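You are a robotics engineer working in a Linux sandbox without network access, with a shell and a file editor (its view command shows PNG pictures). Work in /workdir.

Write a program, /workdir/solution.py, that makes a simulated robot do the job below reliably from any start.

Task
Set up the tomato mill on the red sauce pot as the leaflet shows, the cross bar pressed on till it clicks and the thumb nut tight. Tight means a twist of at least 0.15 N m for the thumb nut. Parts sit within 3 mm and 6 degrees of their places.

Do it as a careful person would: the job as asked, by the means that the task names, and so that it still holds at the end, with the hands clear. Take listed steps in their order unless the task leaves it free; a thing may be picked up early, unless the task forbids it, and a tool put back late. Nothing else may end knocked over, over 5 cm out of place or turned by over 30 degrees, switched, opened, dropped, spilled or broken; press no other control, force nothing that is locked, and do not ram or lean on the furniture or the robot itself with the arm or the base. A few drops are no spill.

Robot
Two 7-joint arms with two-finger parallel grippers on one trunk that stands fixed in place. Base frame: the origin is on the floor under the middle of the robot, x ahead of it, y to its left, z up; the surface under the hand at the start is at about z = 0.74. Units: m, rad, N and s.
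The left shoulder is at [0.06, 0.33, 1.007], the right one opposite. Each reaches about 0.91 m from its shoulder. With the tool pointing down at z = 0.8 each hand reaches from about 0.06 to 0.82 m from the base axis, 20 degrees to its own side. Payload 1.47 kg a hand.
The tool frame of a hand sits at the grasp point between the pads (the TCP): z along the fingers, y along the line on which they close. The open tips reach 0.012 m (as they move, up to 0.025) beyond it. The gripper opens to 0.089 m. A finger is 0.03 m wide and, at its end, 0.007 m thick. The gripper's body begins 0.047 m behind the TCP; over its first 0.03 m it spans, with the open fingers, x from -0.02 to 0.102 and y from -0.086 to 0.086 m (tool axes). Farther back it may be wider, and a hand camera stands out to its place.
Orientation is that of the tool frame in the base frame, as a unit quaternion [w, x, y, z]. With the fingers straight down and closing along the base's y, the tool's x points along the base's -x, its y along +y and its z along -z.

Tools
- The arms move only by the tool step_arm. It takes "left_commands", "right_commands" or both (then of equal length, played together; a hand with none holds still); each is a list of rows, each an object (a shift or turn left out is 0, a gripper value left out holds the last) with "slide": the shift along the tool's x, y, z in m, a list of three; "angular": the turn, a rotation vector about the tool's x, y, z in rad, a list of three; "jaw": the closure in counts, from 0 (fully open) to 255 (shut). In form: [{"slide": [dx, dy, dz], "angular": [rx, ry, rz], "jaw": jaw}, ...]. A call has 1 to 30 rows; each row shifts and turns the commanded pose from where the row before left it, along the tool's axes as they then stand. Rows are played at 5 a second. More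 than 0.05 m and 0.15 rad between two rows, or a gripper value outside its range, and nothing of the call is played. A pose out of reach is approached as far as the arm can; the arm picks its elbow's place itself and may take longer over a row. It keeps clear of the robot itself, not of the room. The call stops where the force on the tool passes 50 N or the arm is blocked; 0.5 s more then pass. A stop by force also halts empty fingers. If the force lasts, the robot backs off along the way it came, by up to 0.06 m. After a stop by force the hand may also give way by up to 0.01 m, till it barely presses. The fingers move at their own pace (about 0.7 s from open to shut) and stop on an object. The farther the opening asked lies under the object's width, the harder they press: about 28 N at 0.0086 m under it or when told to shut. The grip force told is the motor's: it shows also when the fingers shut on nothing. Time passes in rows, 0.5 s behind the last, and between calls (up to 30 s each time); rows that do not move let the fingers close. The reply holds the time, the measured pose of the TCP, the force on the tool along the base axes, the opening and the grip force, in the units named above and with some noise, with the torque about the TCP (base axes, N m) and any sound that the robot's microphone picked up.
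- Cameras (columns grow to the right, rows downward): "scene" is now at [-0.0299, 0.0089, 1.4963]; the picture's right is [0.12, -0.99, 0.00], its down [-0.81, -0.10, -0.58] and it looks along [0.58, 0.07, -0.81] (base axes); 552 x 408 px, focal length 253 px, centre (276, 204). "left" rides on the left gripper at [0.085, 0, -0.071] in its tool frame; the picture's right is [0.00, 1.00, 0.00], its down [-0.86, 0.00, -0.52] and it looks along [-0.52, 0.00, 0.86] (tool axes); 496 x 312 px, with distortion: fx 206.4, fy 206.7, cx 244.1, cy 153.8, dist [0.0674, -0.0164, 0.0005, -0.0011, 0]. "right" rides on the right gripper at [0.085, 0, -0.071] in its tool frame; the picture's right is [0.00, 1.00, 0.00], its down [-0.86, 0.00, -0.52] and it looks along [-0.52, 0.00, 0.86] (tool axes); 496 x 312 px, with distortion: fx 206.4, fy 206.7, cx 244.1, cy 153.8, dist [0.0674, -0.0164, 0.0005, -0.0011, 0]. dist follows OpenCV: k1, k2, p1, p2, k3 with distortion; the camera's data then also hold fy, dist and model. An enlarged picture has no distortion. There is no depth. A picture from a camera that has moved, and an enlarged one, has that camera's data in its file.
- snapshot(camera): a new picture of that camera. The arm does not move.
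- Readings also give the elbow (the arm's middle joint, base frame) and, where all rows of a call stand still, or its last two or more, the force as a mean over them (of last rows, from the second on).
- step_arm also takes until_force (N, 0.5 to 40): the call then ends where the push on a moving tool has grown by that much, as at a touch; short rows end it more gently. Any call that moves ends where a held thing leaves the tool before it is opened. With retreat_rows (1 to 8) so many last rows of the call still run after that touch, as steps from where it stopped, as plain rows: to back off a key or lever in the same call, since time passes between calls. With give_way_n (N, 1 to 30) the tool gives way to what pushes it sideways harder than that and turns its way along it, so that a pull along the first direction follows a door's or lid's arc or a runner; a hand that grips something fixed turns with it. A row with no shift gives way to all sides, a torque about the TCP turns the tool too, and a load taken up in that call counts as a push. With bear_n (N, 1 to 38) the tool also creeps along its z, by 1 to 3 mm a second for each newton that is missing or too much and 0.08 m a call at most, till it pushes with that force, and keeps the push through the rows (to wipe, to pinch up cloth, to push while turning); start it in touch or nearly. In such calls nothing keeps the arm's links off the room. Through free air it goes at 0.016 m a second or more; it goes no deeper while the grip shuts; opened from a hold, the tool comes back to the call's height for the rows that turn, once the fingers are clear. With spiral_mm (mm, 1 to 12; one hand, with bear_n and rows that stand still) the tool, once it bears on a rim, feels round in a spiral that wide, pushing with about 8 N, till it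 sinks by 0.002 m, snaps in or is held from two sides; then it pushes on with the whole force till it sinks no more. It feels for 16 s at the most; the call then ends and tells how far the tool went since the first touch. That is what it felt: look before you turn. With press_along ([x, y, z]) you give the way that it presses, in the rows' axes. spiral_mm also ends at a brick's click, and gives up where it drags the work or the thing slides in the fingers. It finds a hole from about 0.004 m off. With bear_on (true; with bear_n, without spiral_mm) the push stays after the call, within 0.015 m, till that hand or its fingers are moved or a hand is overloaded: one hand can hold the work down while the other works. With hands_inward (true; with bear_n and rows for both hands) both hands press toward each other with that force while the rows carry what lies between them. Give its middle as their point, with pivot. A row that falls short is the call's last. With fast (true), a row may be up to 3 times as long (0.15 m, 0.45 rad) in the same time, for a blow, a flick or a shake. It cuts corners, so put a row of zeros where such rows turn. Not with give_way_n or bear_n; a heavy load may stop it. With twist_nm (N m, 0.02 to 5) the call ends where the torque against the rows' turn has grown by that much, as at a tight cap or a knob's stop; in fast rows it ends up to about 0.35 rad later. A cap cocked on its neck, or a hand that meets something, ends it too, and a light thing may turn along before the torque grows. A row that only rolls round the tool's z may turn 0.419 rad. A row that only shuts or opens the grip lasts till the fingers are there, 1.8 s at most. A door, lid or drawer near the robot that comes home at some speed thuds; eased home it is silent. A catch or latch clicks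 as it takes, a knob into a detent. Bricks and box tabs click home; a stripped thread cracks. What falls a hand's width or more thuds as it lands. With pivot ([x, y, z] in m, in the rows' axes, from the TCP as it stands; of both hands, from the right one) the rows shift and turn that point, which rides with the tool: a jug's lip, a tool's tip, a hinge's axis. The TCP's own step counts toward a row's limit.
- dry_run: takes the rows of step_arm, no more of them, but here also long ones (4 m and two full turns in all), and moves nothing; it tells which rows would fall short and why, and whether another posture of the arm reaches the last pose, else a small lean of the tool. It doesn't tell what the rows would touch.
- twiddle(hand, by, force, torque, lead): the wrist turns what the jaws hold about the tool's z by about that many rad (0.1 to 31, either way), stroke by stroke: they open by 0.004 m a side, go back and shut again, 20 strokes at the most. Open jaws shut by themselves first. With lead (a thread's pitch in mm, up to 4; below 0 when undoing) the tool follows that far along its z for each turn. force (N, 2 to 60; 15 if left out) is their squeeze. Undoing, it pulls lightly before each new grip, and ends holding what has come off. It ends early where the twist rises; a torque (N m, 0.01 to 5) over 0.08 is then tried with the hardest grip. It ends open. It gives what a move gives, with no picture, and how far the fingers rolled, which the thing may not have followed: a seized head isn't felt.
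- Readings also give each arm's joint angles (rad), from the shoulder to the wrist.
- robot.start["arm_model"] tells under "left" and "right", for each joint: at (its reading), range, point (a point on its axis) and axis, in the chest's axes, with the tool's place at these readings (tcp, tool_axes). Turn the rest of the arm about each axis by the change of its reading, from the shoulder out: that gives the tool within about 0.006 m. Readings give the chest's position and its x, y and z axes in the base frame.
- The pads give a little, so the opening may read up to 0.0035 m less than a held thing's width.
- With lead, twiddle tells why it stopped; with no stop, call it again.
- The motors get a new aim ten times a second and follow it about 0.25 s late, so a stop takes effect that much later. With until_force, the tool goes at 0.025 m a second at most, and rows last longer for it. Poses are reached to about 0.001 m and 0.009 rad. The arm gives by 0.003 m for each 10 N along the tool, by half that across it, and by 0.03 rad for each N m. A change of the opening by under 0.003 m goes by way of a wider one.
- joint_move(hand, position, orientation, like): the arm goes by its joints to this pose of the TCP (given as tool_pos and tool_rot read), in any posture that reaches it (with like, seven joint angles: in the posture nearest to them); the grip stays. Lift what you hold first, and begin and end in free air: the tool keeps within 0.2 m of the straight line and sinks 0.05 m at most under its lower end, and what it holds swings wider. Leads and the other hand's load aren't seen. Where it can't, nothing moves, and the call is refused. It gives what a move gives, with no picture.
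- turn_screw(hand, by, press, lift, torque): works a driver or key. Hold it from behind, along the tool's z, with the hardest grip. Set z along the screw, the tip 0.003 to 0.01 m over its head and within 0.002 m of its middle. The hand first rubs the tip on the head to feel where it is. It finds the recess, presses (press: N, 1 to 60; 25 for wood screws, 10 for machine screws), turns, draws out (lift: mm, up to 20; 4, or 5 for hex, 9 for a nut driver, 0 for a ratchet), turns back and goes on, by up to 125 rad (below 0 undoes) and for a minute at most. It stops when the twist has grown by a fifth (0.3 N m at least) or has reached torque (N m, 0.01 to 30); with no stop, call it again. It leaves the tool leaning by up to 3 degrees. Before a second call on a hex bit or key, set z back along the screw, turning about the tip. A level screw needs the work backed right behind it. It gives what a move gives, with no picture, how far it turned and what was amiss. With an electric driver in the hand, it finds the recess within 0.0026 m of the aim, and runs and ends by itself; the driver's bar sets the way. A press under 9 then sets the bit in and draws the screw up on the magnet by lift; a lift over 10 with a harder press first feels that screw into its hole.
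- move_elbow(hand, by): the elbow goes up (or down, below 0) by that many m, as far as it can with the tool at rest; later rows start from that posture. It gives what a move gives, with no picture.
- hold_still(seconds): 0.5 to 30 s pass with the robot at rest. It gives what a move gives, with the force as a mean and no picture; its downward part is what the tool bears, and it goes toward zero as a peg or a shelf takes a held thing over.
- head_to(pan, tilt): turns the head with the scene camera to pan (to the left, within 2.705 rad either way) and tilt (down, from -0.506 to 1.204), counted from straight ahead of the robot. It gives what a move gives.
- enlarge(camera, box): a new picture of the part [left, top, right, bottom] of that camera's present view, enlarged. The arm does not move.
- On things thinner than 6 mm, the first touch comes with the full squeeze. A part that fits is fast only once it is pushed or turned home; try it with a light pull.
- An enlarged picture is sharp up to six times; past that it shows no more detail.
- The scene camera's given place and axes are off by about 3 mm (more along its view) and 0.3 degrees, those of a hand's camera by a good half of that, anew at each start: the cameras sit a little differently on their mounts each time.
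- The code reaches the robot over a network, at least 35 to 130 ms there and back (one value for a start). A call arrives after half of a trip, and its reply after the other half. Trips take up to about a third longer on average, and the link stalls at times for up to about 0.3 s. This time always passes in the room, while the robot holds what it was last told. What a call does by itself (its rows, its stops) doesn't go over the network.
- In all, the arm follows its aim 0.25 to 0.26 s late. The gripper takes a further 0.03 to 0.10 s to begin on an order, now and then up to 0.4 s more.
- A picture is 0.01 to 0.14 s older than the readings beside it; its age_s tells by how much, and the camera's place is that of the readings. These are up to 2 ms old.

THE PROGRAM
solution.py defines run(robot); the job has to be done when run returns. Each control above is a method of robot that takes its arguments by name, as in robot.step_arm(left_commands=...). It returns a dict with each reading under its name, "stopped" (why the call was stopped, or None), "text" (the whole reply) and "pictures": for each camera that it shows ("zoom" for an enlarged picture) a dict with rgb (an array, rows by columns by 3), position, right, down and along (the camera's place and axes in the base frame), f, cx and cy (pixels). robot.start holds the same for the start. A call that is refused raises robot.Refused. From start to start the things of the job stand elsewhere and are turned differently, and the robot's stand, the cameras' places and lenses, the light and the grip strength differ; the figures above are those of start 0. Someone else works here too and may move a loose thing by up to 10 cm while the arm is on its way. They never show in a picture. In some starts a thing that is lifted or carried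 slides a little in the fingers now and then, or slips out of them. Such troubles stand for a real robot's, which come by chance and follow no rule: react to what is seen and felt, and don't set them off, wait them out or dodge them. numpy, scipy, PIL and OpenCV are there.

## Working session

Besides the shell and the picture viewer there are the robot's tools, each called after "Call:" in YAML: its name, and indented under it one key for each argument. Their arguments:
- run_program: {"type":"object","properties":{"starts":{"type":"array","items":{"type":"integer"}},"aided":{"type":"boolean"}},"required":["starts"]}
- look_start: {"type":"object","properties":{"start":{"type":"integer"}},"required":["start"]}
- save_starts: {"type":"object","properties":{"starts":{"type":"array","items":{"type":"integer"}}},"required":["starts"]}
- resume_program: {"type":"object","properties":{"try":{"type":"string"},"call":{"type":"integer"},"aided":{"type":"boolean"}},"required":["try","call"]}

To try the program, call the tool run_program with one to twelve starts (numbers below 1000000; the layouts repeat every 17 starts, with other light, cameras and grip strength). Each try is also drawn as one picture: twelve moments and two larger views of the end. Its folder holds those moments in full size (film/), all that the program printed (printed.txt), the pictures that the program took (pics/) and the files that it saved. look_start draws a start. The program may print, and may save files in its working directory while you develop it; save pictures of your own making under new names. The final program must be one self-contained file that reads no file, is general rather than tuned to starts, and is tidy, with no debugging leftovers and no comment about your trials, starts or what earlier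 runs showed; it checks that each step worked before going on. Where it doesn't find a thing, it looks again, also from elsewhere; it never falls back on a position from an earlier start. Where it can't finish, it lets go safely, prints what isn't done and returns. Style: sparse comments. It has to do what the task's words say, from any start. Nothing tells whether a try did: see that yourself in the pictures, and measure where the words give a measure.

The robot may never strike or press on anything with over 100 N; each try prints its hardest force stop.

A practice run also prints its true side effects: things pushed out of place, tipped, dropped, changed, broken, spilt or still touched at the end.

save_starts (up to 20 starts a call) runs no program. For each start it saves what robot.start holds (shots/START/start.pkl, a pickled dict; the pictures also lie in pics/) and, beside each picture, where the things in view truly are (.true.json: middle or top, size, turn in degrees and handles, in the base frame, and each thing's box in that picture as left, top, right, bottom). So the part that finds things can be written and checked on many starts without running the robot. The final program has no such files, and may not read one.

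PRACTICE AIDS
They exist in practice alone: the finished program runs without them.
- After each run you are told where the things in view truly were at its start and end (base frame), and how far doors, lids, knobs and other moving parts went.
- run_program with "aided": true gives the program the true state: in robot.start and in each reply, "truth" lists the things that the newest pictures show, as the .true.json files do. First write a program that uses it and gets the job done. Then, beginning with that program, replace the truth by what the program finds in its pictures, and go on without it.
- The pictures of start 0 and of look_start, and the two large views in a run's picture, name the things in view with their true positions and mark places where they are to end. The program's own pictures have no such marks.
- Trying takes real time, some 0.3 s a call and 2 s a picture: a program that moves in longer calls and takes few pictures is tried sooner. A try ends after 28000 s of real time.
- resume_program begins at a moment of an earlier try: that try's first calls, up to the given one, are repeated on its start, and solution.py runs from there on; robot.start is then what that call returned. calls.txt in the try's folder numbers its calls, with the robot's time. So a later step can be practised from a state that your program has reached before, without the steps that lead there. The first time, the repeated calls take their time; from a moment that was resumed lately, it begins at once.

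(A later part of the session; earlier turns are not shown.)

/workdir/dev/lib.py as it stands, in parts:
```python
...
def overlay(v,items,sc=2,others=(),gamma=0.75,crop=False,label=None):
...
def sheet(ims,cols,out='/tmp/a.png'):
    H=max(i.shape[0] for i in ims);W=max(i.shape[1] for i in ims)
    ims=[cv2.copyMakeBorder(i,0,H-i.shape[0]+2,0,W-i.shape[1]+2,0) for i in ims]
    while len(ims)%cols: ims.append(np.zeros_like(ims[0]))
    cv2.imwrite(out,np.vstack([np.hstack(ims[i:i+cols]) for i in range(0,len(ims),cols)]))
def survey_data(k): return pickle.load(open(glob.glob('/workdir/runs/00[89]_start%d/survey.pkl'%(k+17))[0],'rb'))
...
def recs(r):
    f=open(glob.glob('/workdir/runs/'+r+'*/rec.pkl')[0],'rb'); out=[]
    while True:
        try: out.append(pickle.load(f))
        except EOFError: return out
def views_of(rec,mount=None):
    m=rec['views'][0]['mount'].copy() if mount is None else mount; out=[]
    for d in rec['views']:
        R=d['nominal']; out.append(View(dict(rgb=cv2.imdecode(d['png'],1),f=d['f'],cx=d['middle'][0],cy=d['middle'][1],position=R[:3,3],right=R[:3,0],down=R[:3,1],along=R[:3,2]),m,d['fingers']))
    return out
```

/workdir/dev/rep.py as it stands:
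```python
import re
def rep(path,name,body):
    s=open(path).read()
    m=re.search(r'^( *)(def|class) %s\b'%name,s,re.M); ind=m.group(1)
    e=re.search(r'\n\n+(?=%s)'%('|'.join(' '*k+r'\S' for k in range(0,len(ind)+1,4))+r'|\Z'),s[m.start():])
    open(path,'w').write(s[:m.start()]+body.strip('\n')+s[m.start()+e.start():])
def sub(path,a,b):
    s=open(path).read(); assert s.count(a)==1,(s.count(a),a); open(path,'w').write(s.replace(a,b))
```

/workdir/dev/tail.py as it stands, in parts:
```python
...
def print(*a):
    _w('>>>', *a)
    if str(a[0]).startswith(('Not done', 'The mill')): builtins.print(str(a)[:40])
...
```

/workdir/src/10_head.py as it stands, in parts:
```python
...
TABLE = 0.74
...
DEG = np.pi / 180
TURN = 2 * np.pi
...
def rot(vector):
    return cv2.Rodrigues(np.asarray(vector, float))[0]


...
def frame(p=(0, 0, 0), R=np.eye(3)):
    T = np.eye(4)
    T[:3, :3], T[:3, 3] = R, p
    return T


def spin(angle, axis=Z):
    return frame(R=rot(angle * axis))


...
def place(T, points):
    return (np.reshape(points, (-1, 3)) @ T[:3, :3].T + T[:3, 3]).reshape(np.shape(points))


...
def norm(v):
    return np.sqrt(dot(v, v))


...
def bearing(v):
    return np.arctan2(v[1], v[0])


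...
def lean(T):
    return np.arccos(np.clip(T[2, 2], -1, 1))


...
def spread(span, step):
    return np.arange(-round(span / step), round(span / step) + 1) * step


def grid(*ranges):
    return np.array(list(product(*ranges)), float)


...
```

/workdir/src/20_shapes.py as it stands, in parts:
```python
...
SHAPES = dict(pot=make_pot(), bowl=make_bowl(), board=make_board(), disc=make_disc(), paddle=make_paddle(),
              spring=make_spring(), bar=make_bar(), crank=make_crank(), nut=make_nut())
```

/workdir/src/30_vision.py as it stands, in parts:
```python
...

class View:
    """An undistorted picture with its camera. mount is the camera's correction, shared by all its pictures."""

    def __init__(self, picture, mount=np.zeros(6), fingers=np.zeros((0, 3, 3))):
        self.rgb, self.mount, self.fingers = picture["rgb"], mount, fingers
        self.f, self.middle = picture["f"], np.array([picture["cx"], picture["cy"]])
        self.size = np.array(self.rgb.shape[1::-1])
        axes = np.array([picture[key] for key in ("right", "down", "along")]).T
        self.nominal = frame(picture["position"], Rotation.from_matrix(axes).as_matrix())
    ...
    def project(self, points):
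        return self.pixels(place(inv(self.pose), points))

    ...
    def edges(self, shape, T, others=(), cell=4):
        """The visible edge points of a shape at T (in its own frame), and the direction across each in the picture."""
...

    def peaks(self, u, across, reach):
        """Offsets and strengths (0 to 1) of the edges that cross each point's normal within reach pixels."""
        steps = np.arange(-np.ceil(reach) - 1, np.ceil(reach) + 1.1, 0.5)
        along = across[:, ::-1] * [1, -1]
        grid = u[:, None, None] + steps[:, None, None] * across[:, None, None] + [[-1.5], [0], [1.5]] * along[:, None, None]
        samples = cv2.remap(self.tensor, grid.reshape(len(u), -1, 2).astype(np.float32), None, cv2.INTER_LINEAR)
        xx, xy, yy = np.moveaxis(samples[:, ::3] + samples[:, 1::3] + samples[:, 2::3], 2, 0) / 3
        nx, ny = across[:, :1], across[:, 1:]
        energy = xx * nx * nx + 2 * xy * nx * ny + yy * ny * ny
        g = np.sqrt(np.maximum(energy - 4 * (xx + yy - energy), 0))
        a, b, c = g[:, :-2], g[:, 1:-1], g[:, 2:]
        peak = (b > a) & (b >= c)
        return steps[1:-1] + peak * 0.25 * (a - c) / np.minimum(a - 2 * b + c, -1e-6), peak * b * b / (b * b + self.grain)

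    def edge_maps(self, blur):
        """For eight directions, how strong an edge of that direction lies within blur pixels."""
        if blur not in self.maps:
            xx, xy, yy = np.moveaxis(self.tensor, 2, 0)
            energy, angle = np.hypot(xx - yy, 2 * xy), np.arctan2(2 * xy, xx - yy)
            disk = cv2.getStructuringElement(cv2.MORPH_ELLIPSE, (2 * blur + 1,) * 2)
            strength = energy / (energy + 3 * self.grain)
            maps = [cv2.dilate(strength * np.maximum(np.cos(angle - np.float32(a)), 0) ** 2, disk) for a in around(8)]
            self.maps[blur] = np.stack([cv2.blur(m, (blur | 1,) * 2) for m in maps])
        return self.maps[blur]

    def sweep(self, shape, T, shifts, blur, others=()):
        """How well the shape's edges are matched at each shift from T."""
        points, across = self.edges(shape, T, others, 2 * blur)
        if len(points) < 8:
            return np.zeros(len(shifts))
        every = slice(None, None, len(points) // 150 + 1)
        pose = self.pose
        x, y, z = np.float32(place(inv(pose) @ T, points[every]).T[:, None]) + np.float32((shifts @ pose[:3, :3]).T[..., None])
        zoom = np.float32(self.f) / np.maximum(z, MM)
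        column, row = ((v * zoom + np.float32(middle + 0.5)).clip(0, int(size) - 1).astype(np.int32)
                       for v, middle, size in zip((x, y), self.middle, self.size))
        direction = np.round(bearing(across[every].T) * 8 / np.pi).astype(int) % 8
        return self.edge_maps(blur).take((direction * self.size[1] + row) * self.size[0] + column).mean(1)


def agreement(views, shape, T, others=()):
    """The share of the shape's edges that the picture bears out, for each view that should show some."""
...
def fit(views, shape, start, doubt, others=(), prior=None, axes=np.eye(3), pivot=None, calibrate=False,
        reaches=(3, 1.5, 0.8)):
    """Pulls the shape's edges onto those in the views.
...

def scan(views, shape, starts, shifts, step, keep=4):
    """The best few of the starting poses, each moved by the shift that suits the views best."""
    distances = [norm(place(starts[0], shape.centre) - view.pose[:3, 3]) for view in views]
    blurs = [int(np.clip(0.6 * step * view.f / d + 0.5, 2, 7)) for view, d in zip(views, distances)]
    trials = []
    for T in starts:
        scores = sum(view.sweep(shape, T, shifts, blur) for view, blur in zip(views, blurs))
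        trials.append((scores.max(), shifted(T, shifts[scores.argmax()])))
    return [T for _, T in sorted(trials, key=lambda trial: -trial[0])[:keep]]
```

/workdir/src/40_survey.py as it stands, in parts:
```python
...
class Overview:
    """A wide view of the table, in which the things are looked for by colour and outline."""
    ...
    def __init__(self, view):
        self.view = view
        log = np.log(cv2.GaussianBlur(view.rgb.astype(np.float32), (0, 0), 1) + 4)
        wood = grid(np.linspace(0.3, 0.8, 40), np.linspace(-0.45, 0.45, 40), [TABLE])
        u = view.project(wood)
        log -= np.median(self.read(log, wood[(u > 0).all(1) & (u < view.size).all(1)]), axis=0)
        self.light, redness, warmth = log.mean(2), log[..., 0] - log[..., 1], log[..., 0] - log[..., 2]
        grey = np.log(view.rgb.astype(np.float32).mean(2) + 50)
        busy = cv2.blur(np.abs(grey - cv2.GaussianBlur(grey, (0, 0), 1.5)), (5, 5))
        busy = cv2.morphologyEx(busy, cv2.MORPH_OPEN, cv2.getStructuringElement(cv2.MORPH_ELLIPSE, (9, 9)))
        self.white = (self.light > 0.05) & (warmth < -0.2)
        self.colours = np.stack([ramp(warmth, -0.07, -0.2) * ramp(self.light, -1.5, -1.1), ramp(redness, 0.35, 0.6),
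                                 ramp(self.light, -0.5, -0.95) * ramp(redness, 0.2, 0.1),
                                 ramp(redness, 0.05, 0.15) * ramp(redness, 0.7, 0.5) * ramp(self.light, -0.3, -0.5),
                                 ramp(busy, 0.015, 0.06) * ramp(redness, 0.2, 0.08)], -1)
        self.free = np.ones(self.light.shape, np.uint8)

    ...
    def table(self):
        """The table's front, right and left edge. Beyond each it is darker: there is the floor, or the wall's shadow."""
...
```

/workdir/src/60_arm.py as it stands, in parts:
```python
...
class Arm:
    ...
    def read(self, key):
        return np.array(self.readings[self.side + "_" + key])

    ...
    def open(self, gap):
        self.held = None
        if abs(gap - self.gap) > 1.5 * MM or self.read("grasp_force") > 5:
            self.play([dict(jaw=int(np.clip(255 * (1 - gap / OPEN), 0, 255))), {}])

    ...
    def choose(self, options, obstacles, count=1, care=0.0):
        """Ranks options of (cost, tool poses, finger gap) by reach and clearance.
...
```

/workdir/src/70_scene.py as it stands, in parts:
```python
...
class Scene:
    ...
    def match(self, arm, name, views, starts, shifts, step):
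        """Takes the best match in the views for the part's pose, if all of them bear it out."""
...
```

```bash
cd /workdir; export OMP_NUM_THREADS=1 OPENBLAS_NUM_THREADS=1; cat dev/t_survey.py; python3 - <<'E'
exec(open('/workdir/dev/lib.py').read())
import resource
for k in range(17):
    s=survey_data(k); v=View(s['full']); o=Overview(v)
    out=[]
    for x0 in (0.25,0.22,0.2):
        u=v.project(grid((x0, 0.9), (-0.68, 0.55), (TABLE, TABLE + 0.12))); lo=np.maximum(u.min(0),0); hi=np.minimum(u.max(0),v.size); t=0.6*v.f*v.size/v.size[0]
        out.append(np.round((hi-lo)/t,2))
    print(k,np.round(o.table(),3),*out,round(v.f))
E
```

```text
exec(open('/workdir/dev/lib.py').read())
ims=[]
for k in map(int,sys.argv[1:]):
    s=survey_data(k); v=View(stitch(s['full'],s['tiles'])); o=Overview(v); TR=tdict(s['truth']); c=o.leaflet()
    tb=o.table(); out='L%d %s'%(k,np.round(tb,3))
    if c is not None: o.claim(c[None])
    others=[]
    for n in o.SPOTS:
        t=time.time(); F=o.search(n,tb,others); S=SHAPES[n]
        if not F: out+=' | %s NONE'%n; continue
        sc,T=F[0]; m=place(T,S.centre); sec=max([f[0] for f in F if norm(place(f[1],S.centre)-m)>0.04]+[0])
        e=norm((m-TR[n]['centre'])[:2])*1000 if n in TR else 0
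        dy=wrap(bearing(T[:,0])-bearing(from_truth(TR[n])[:,0]),np.pi if n in('pot','bar') else TURN)/DEG if n in('pot','bowl','paddle','bar','crank') else 0
        if n in ('pot',) or e>15: out+=' | %s %.2f/%.2f e%.0f y%.0f t%.0f/%d %.0fs'%(n[:3],sc,sec,e,dy,lean(T)/DEG,TR[n]['tilt'] if n in TR else 0,time.time()-t)
        others.append((S,T))
        if n=='bowl': cn=o.cans(tb); o.claim(np.hstack([cn+d for d in (0.015*Y,-0.015*Y)]))
        if n not in ('board','bar'): o.claim(place(T,S.faces))
    print(out,'',flush=True)
0 [ 0.182 -0.484  0.647] [3.03 1.44] [3.11 1.53] [3.16 1.59] 212
1 [ 0.288 -0.476  0.652] [3.03 1.44] [3.11 1.53] [3.17 1.59] 209
2 [ 0.225 -0.476  0.645] [3.02 1.44] [3.11 1.53] [3.16 1.59] 224
3 [ 0.231 -0.528  0.599] [3.03 1.44] [3.11 1.53] [3.16 1.59] 264
4 [ 0.182 -0.536  0.598] [3.02 1.44] [3.11 1.53] [3.16 1.59] 209
5 [ 0.227 -0.481  0.642] [3.02 1.44] [3.11 1.53] [3.16 1.59] 264
6 [ 0.176 -0.582  0.542] [3.03 1.44] [3.09 1.53] [3.11 1.59] 271
7 [ 0.232 -0.534  0.599] [3.02 1.44] [3.11 1.53] [3.16 1.59] 218
8 [ 0.176 -0.475  0.642] [3.03 1.44] [3.11 1.53] [3.17 1.59] 237
9 [ 0.283 -0.684  0.443] [3.03 1.44] [3.11 1.53] [3.17 1.59] 215
10 [ 0.179 -0.584  0.543] [3.02 1.44] [3.11 1.53] [3.16 1.59] 210
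11 [ 0.23  -0.527  0.592] [3.02 1.44] [3.08 1.53] [3.11 1.59] 272
12 [ 0.283 -0.482  0.641] [3.02 1.44] [3.11 1.53] [3.16 1.59] 238
13 [ 0.178 -0.578  0.539] [3.03 1.44] [3.11 1.53] [3.17 1.59] 224
14 [ 0.179 -0.48   0.643] [3.03 1.44] [3.11 1.53] [3.17 1.59] 238
15 [ 0.183 -0.581  0.545] [3.03 1.44] [3.11 1.53] [3.16 1.59] 228
16 [ 0.183 -0.534  0.587] [3.02 1.44] [3.11 1.53] [3.16 1.59] 212
```

```bash
cd /workdir; python3 - <<'E'
import re,glob,collections,numpy as np
S=collections.defaultdict(list); B=collections.defaultdict(list)
for f in sorted(glob.glob('runs/02[6-9]_*/log.txt')+glob.glob('runs/03*/log.txt')):
    for l in open(f):
        m=re.match(r'\d+ MATCH#\d+ (\w+) (\w+) \[(.*?)\] \(.*?,.*?,(.*?)\).*ERR\((.*?),(.*?),(.*?)\)',l)
        if m:
            sh=np.array(m.group(3).split(),float); e=np.hypot(float(m.group(5)),float(m.group(6)))
            (S if e<6 else B)[m.group(1)+('^' if float(m.group(4))>790 else '')].append((sh.mean(),sh.min()))
for k in sorted(set(S)|set(B)):
    a=np.array(S[k] or [(0,0)]); print(k,len(a),'mean lowest',np.sort(a[:,0])[:4].round(2),'med %.2f'%np.median(a[:,0]),'min',np.sort(a[:,1])[:3].round(2),'| false',sorted([(round(x,2),round(y,2)) for x,y in np.array(B[k]).tolist()],reverse=True)[:4])
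E
```

```text
bar 35 mean lowest [0.2  0.72 0.74 0.75] med 0.82 min [0.15 0.62 0.63] | false [(0.4, 0.31), (0.4, 0.28), (0.4, 0.26), (0.35, 0.28)]
bar^ 37 mean lowest [0.62 0.63 0.63 0.63] med 0.69 min [0.44 0.46 0.48] | false [(0.23, 0.16)]
bowl 44 mean lowest [0.69 0.72 0.72 0.72] med 0.81 min [0.46 0.46 0.46] | false [(0.06, 0.06), (0.05, 0.02)]
bowl^ 151 mean lowest [0.49 0.5  0.5  0.5 ] med 0.72 min [0.44 0.48 0.48] | false []
crank 20 mean lowest [0.55 0.58 0.62 0.64] med 0.68 min [0.45 0.45 0.54] | false [(0.1, 0.09), (0.06, 0.04)]
crank^ 31 mean lowest [0.56 0.56 0.57 0.59] med 0.71 min [0.37 0.43 0.43] | false []
disc 22 mean lowest [0.48 0.63 0.72 0.75] med 0.83 min [0.46 0.5  0.59] | false [(0.17, 0.16), (0.13, 0.12), (0.13, 0.12)]
disc^ 20 mean lowest [0.52 0.56 0.6  0.61] med 0.65 min [0.29 0.36 0.44] | false []
nut 19 mean lowest [0.5  0.55 0.55 0.57] med 0.60 min [0.34 0.4  0.44] | false [(0.17, 0.08)]
nut^ 71 mean lowest [0.38 0.39 0.4  0.4 ] med 0.61 min [0. 0. 0.] | false [(0.25, 0.23)]
paddle 18 mean lowest [0.51 0.61 0.64 0.68] med 0.74 min [0.45 0.53 0.62] | false []
paddle^ 70 mean lowest [0.54 0.56 0.57 0.58] med 0.70 min [0.34 0.49 0.49] | false []
pot 97 mean lowest [0.28 0.28 0.29 0.3 ] med 0.55 min [0.23 0.24 0.25] | false [(0.09, 0.08), (0.06, 0.05), (0.04, 0.03)]
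spring 22 mean lowest [0.4  0.47 0.47 0.48] med 0.59 min [0.16 0.4  0.42] | false []
spring^ 19 mean lowest [0.57 0.6  0.62 0.62] med 0.70 min [0.53 0.53 0.58] | false [(0.27, 0.05), (0.26, 0.02)]
```

```bash
cd /workdir; export OMP_NUM_THREADS=1 OPENBLAS_NUM_THREADS=1; grep -E 'MATCH|>>>' runs/030_start41/log.txt | sed -n '14,26p' | cut -c1-150; rm -f /tmp/a.png; python3 - <<'E'
exec(open('/workdir/dev/lib.py').read())
R=recs('031_start37'); ims=[cv2.resize(v.rgb[...,::-1],None,fx=1.4,fy=1.4,interpolation=cv2.INTER_CUBIC) for v in views_of(R[48])]
R=recs('030_start41'); r=[r for r in R if r['kind']=='match' and r['name']=='bowl'][-1]
ims+=[cv2.resize(v.rgb[...,::-1],None,fx=1.4,fy=1.4,interpolation=cv2.INTER_CUBIC) for v in views_of(r)]
print(r['truth']['spring'],r['truth']['paddle']['centre'],ims[0].shape)
sheet(ims,2)
E
```

```text
366 MATCH#33 bowl ok [0.73 0.71] (575.4,43.5,804.2) y179.1 l0.2 ERR(0.5,0.3,0.2) dy0.1 tilt0 cpu5 
376 MATCH#34 paddle ok [0.7  0.66] (577.0,43.2,811.3) y-34.1 l0.1 ERR(0.0,0.1,0.3) dy-0.1 tilt0 cpu3 
384 MATCH#35 spring FAIL [0.48 0.05] (576.4,43.1,860.7) y-8.8 l17.0 ERR(47.0,-14.3,32.8) dy0.0 tilt87 cpu3 
384 >>> the spring is not where it was expected: looking further
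412 >>> setback: the spring is nowhere to be seen
434 >>> setback: the spring is nowhere to be seen
457 >>> setback: the spring is nowhere to be seen
479 >>> setback: the spring is nowhere to be seen
479 >>> Not done: fit the spring, fit the bar, fit the crank, fit the nut, tighten the nut, centre the mill
{'name': 'coil spring', 'centre': [0.526, 0.054, 0.836], 'size': [0.017, 0.017, 0.033], 'yaw': 136.0, 'tilt': 87, 'foot_top_z': [0.826, 0.845]} [0.577, 0.043, 0.871] (437, 694, 3)
```

View /tmp/a.png

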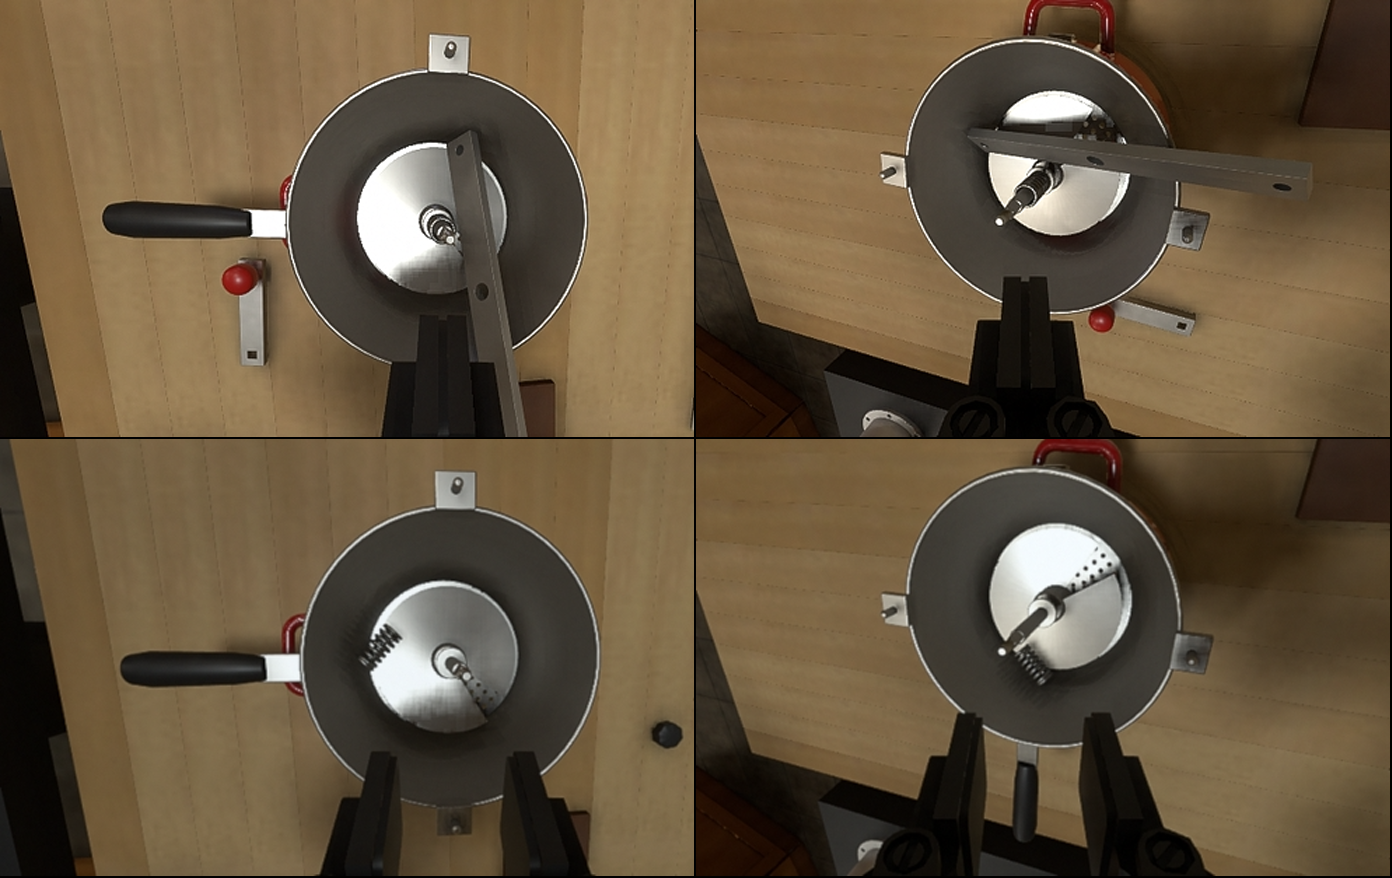

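```bash
cd /workdir; export OMP_NUM_THREADS=1 OPENBLAS_NUM_THREADS=1; python3 - <<'E'
exec(open('dev/rep.py').read())
sub('src/30_vision.py','''    def peaks(self, u, across, reach):''','''    def discount(self, things):
        """Blots out the fingers, and the edges that these things account for."""
        blot = np.zeros(self.size[::-1], np.uint8)
        for shape, T in things:
            u = self.project(place(T, self.edges(shape, T, things, 1)[0])).round().astype(int)
            blot[u[:, 1], u[:, 0]] = 1
        for corners in self.project(self.fingers).clip(-9999, 9999).astype(np.int32):
            cv2.fillConvexPoly(blot, corners, 1)
        self.tensor[cv2.dilate(blot, cv2.getStructuringElement(cv2.MORPH_ELLIPSE, (7, 7))) > 0] = 0
        self.maps = {}

    def peaks(self, u, across, reach):''')
s=open('src/30_vision.py').read().rstrip('\n')+'''


def rummage(views, shape, others, spots, step, steepest):
    """Poses, best first, of a part that has fallen any way round among the others, its middle near one of the spots."""
    for view in views:
        view.discount(others)
    random, middle = np.random.default_rng(), spots.mean(0)
    turns = Rotation.from_quat(random.normal(size=(50000, 4))).as_matrix()
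    turns = turns[turns[:, 2, 2] > np.cos(steepest)][:int(np.clip(25000 * shape.radius, 250, 1500))]
    best = scan(views, shape, [frame(middle - R @ shape.centre, R) for R in turns], spots - middle, step, 40)
    for step, keep in ((0.8 * step, 30), (0.5 * step, 20), (0.35 * step, 12)):
        starts = list(best)
        for T, trial in product(best, range(24)):
            roll = rot(random.normal(0, 0.8) * X * (trial % 3 == 1) + random.normal(0, 1.2 * step / shape.radius, 3))
            starts.append(T @ spin(random.uniform(0, TURN) * (trial % 6 == 2)) @ frame(shape.centre - roll @ shape.centre, roll))
        best = scan(views, shape, starts, grid(*[spread(2 * step, step)] * 3), step, keep)
    best = [fit(views, shape, T, [0.01, 0.01, 0.01, 0.2, 0.2, 0.2], others, reaches=(5, 3, 2, 1)) for T in best]
    return sorted(((agreement(views, shape, T, others).mean(), T) for T in best), key=lambda entry: -entry[0])


'''
open('src/30_vision.py','w').write(s)
E
cat > dev/t_rum.py <<'E'
exec(open('/workdir/dev/lib.py').read())
ims=[]
for a in sys.argv[1:]:
    run,i,n=a.split(':'); r=recs(run)[int(i)]; V=views_of(r); S=SHAPES[n]; t=time.time()
    th={k:T for k,T in r['things'].items() if k!=n}; th[r['name']]=r['T']
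    others=[(SHAPES[k],T) for k,T in th.items()]
    step=np.clip(S.radius/4,0.005,0.008)
    spots=grid(spread(0.1,step),spread(0.1,step),np.arange(0.075,0.19,step)); spots=spots[norm(spots[:,:2])<np.minimum(0.02+0.54*spots[:,2],0.1)]+th['pot'][:3,3]
    F=rummage(V,S,others,spots,step,np.pi)
    print(n,r['truth'][n]['centre'],r['truth'][n]['tilt'],len(spots),'%.0fs'%(time.time()-t))
    for sc,T in F[:5]: print('  %.2f'%sc,np.round(place(T,S.centre)*1000),'l%.0f'%(lean(T)/DEG))
    ims+=[overlay(v,[(S,F[0][1])],1.3,others,0.7) for v in V]
sheet(ims,2)
E
rm -f /tmp/a.png; python3 dev/t_rum.py 031_start37:48:bar 030_start41:33:spring
```

```text
Traceback (most recent call last):
  File "/workdir/dev/t_rum.py", line 8, in <module>
    spots=grid(spread(0.1,step),spread(0.1,step),np.arange(0.075,0.19,step)); spots=spots[norm(spots[:,:2])<np.minimum(0.02+0.54*spots[:,2],0.1)]+th['pot'][:3,3]
                                                                                                                                                  ~~^^^^^^^
KeyError: 'pot'
```

View /tmp/a.png

```text
The path /tmp/a.png does not exist. Please provide a valid path.
```

```bash
cd /workdir; export OMP_NUM_THREADS=1 OPENBLAS_NUM_THREADS=1; sed -i "s/th={k:T for k,T in r\['things'\].items() if k!=n}/th={k:T for k,T in recs(run)[int(i)+2]['things'].items() if k!=n}/" dev/t_rum.py; rm -f /tmp/a.png; python3 dev/t_rum.py 031_start37:48:bar 030_start41:33:spring
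```

```text
bar [0.623, 0.01, 0.875] 128 5659 105s
  0.60 [622.   9. 876.] l127
  0.60 [622.   9. 876.] l127
  0.60 [622.  10. 876.] l53
  0.60 [622.  10. 876.] l127
  0.60 [622.  10. 876.] l53
spring [0.526, 0.054, 0.836] 87 22123 75s
  0.27 [536.  59. 832.] l177
  0.27 [535.  59. 829.] l177
  0.26 [535.  60. 830.] l174
  0.26 [536.  60. 827.] l179
  0.25 [535.  59. 829.] l177
```

View /tmp/a.png

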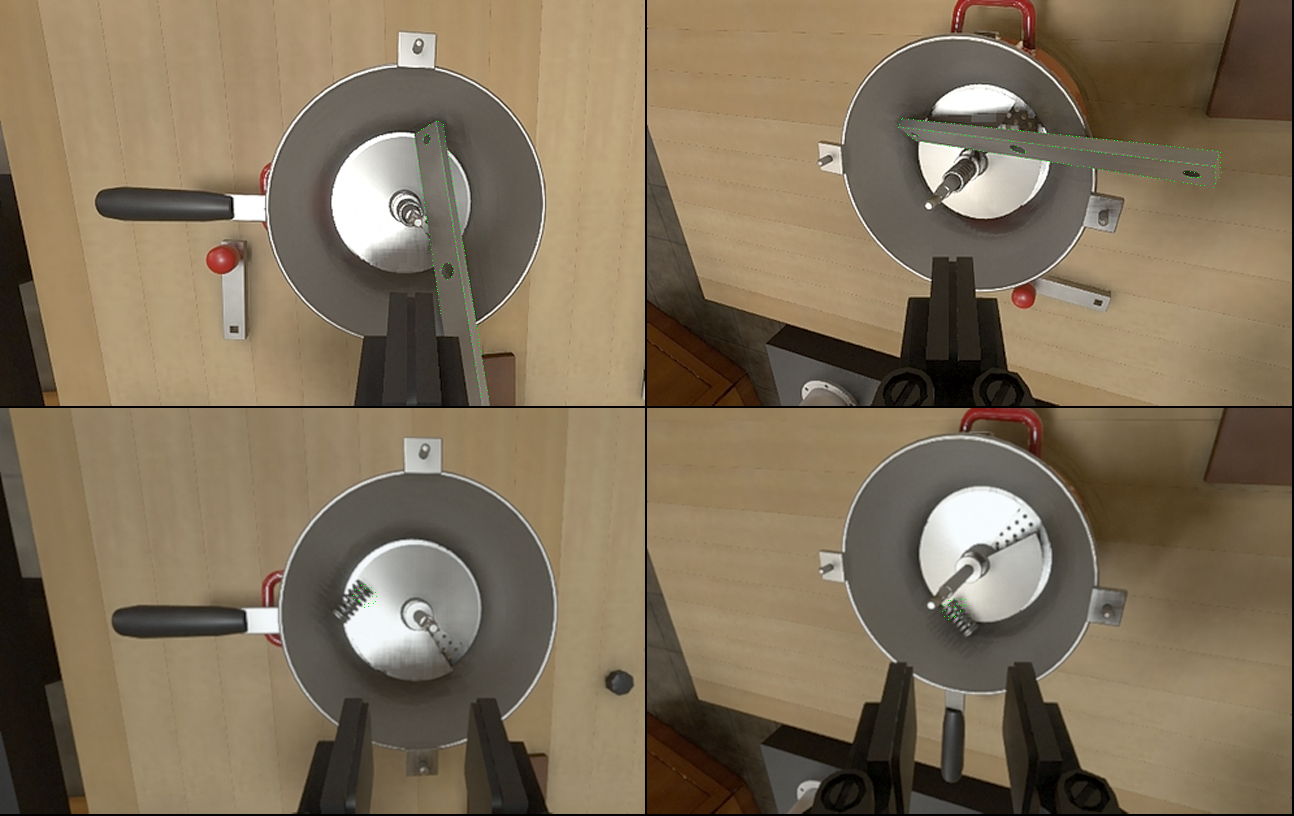

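```bash
cd /workdir; export OMP_NUM_THREADS=1 OPENBLAS_NUM_THREADS=1; python3 - <<'E'
exec(open('dev/rep.py').read())
rep('src/30_vision.py','discount','''
    def discount(self, things):
        """Blots out the fingers, and the edges that these things account for."""
        blots = np.zeros((8, *self.size[::-1]), np.uint8)
        for shape, T in things:
            points, across = self.edges(shape, T, things, 1)
            column, row = self.project(place(T, points)).round().astype(int).T
            for error in (-0.25, 0, 0.25):
                blots[octant(bearing(across.T) + error), row, column] = 1
        xx, xy, yy = np.moveaxis(self.tensor, 2, 0)
        blot = np.choose(octant(np.arctan2(2 * xy, xx - yy) / 2), [cv2.dilate(b, disk(4)) for b in blots])
        for corners in self.project(self.fingers).clip(-9999, 9999).astype(np.int32):
            cv2.fillConvexPoly(blot, corners, 1)
        self.tensor[blot > 0], self.maps = 0, {}
''')
sub('src/30_vision.py','''class View:''','''def disk(radius):
    return cv2.getStructuringElement(cv2.MORPH_ELLIPSE, (2 * radius + 1,) * 2)


def octant(angle):
    """Which of eight directions a line at that angle has."""
    return np.round(angle * 8 / np.pi).astype(int) % 8


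class View:''')
sub('src/30_vision.py','''            disk = cv2.getStructuringElement(cv2.MORPH_ELLIPSE, (2 * blur + 1,) * 2)
''','')
sub('src/30_vision.py','** 2, disk) for a','** 2, disk(blur)) for a')
sub('src/40_survey.py','cv2.getStructuringElement(cv2.MORPH_ELLIPSE, (9, 9))','disk(4)')
sub('src/30_vision.py','''        direction = np.round(bearing(across[every].T) * 8 / np.pi).astype(int) % 8
        return self.edge_maps(blur).take((direction * self.size[1] + row) * self.size[0] + column).mean(1)
''','''        strengths = self.edge_maps(blur).take((octant(bearing(across[every].T)) * self.size[1] + row) * self.size[0] + column)
        return strengths.mean(1) * len(points) ** greed
''')
sub('src/30_vision.py','''    def sweep(self, shape, T, shifts, blur, others=()):
        """How well the shape's edges are matched at each shift from T."""
        points, across = self.edges(shape, T, others, 2 * blur)''','''    def sweep(self, shape, T, shifts, blur, greed=0.0):
        """How well the shape's edges are matched at each shift from T; with greed, a pose counts more for showing more."""
        points, across = self.edges(shape, T, (), 2 * blur)''')
sub('src/30_vision.py','def scan(views, shape, starts, shifts, step, keep=4):','def scan(views, shape, starts, shifts, step, keep=4, greed=0.0):')
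sub('src/30_vision.py','view.sweep(shape, T, shifts, blur) for','view.sweep(shape, T, shifts, blur, greed) for')
sub('src/30_vision.py','spots - middle, step, 40)','spots - middle, step, 40, 0.5)')
sub('src/30_vision.py','* 3), step, keep)','* 3), step, keep, 0.5)')
E
rm -f /tmp/a.png; python3 -m cProfile -s tottime dev/t_rum.py 031_start37:48:bar 030_start41:33:spring | head -30 | cut -c1-140
```

```text
bar [0.623, 0.01, 0.875] 128 5659 81s
  0.73 [622.  10. 876.] l127
  0.73 [622.  10. 876.] l127
  0.73 [622.  10. 876.] l127
  0.73 [622.  10. 876.] l127
  0.73 [622.  10. 876.] l127
spring [0.526, 0.054, 0.836] 87 22123 73s
  0.36 [526.  55. 835.] l103
  0.36 [526.  53. 834.] l62
  0.35 [527.  55. 836.] l116
  0.34 [526.  55. 836.] l117
  0.34 [527.  55. 834.] l114
         6363540 function calls (6348326 primitive calls) in 156.187 seconds

   Ordered by: internal time

   ncalls  tottime  percall  cumtime  percall filename:lineno(function)
    12920   56.148    0.004  147.199    0.011 30_vision.py:120(sweep)
    13196   14.544    0.001   32.548    0.002 30_vision.py:9(hidden)
    38760   12.849    0.000   20.363    0.001 30_vision.py:129(<genexpr>)
    52704   12.199    0.000   12.199    0.000 {method 'take' of 'numpy.ndarray' objects}
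   211941    8.857    0.000    8.857    0.000 {method 'reduce' of 'numpy.ufunc' objects}
    78658    5.018    0.000    5.018    0.000 _methods.py:98(_clip)
    13196    4.578    0.000   10.566    0.001 20_shapes.py:83(outline)
    13196    3.746    0.000   56.426    0.004 30_vision.py:68(edges)
    99504    3.301    0.000    3.301    0.000 {method 'astype' of 'numpy.ndarray' objects}
    58016    3.012    0.000    3.800    0.000 10_head.py:60(place)
    36507    2.988    0.000    2.988    0.000 {Rodrigues}
    26392    2.725    0.000    2.725    0.000 {method 'searchsorted' of 'numpy.ndarray' objects}
    70859    1.602    0.000    1.602    0.000 {built-in method numpy._core._multiarray_umath.c_einsum}
```

```bash
cd /workdir; grep -n 'def \|greed' src/30_vision.py; ls -la src; ps aux | grep -c python
```

```text
3:def ranges(first, beyond):
9:def hidden(points, faces, strips=24):
29:def disk(radius):
33:def octant(angle):
41:    def __init__(self, picture, mount=np.zeros(6), fingers=np.zeros((0, 3, 3))):
54:    def pose(self):
57:    def pixels(self, local):
60:    def project(self, points):
63:    def on_level(self, pixels, z):
68:    def edges(self, shape, T, others=(), cell=4):
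82:    def discount(self, things):
96:    def peaks(self, u, across, reach):
110:    def edge_maps(self, blur):
120:    def sweep(self, shape, T, shifts, blur, greed=0.0):
121:        """How well the shape's edges are matched at each shift from T; with greed, a pose counts more for showing more."""
132:        return strengths.mean(1) * len(points) ** greed
135:def agreement(views, shape, T, others=()):
148:def fit(views, shape, start, doubt, others=(), prior=None, axes=np.eye(3), pivot=None, calibrate=False,
193:def scan(views, shape, starts, shifts, step, keep=4, greed=0.0):
199:        scores = sum(view.sweep(shape, T, shifts, blur, greed) for view, blur in zip(views, blurs))
204:def rummage(views, shape, others, spots, step, steepest):
total 120
drwxr-xr-x 2 agent agent  4096 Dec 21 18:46 .
drwxr-xr-x 9 agent agent  4096 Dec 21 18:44 ..
-rw-r--r-- 1 agent agent  2327 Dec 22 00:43 10_head.py
-rw-r--r-- 1 agent agent  8564 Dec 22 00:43 20_shapes.py
-rw-r--r-- 1 agent agent 12487 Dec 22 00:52 30_vision.py
-rw-r--r-- 1 agent agent 10499 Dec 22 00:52 40_survey.py
-rw-r--r-- 1 agent agent  9619 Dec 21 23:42 50_room.py
-rw-r--r-- 1 agent agent 10061 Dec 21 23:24 60_arm.py
-rw-r--r-- 1 agent agent 13441 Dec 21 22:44 70_scene.py
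-rw-r--r-- 1 agent agent 24216 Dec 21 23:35 80_job.py
-rw-r--r-- 1 agent agent   473 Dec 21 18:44 90_run.py
2
```

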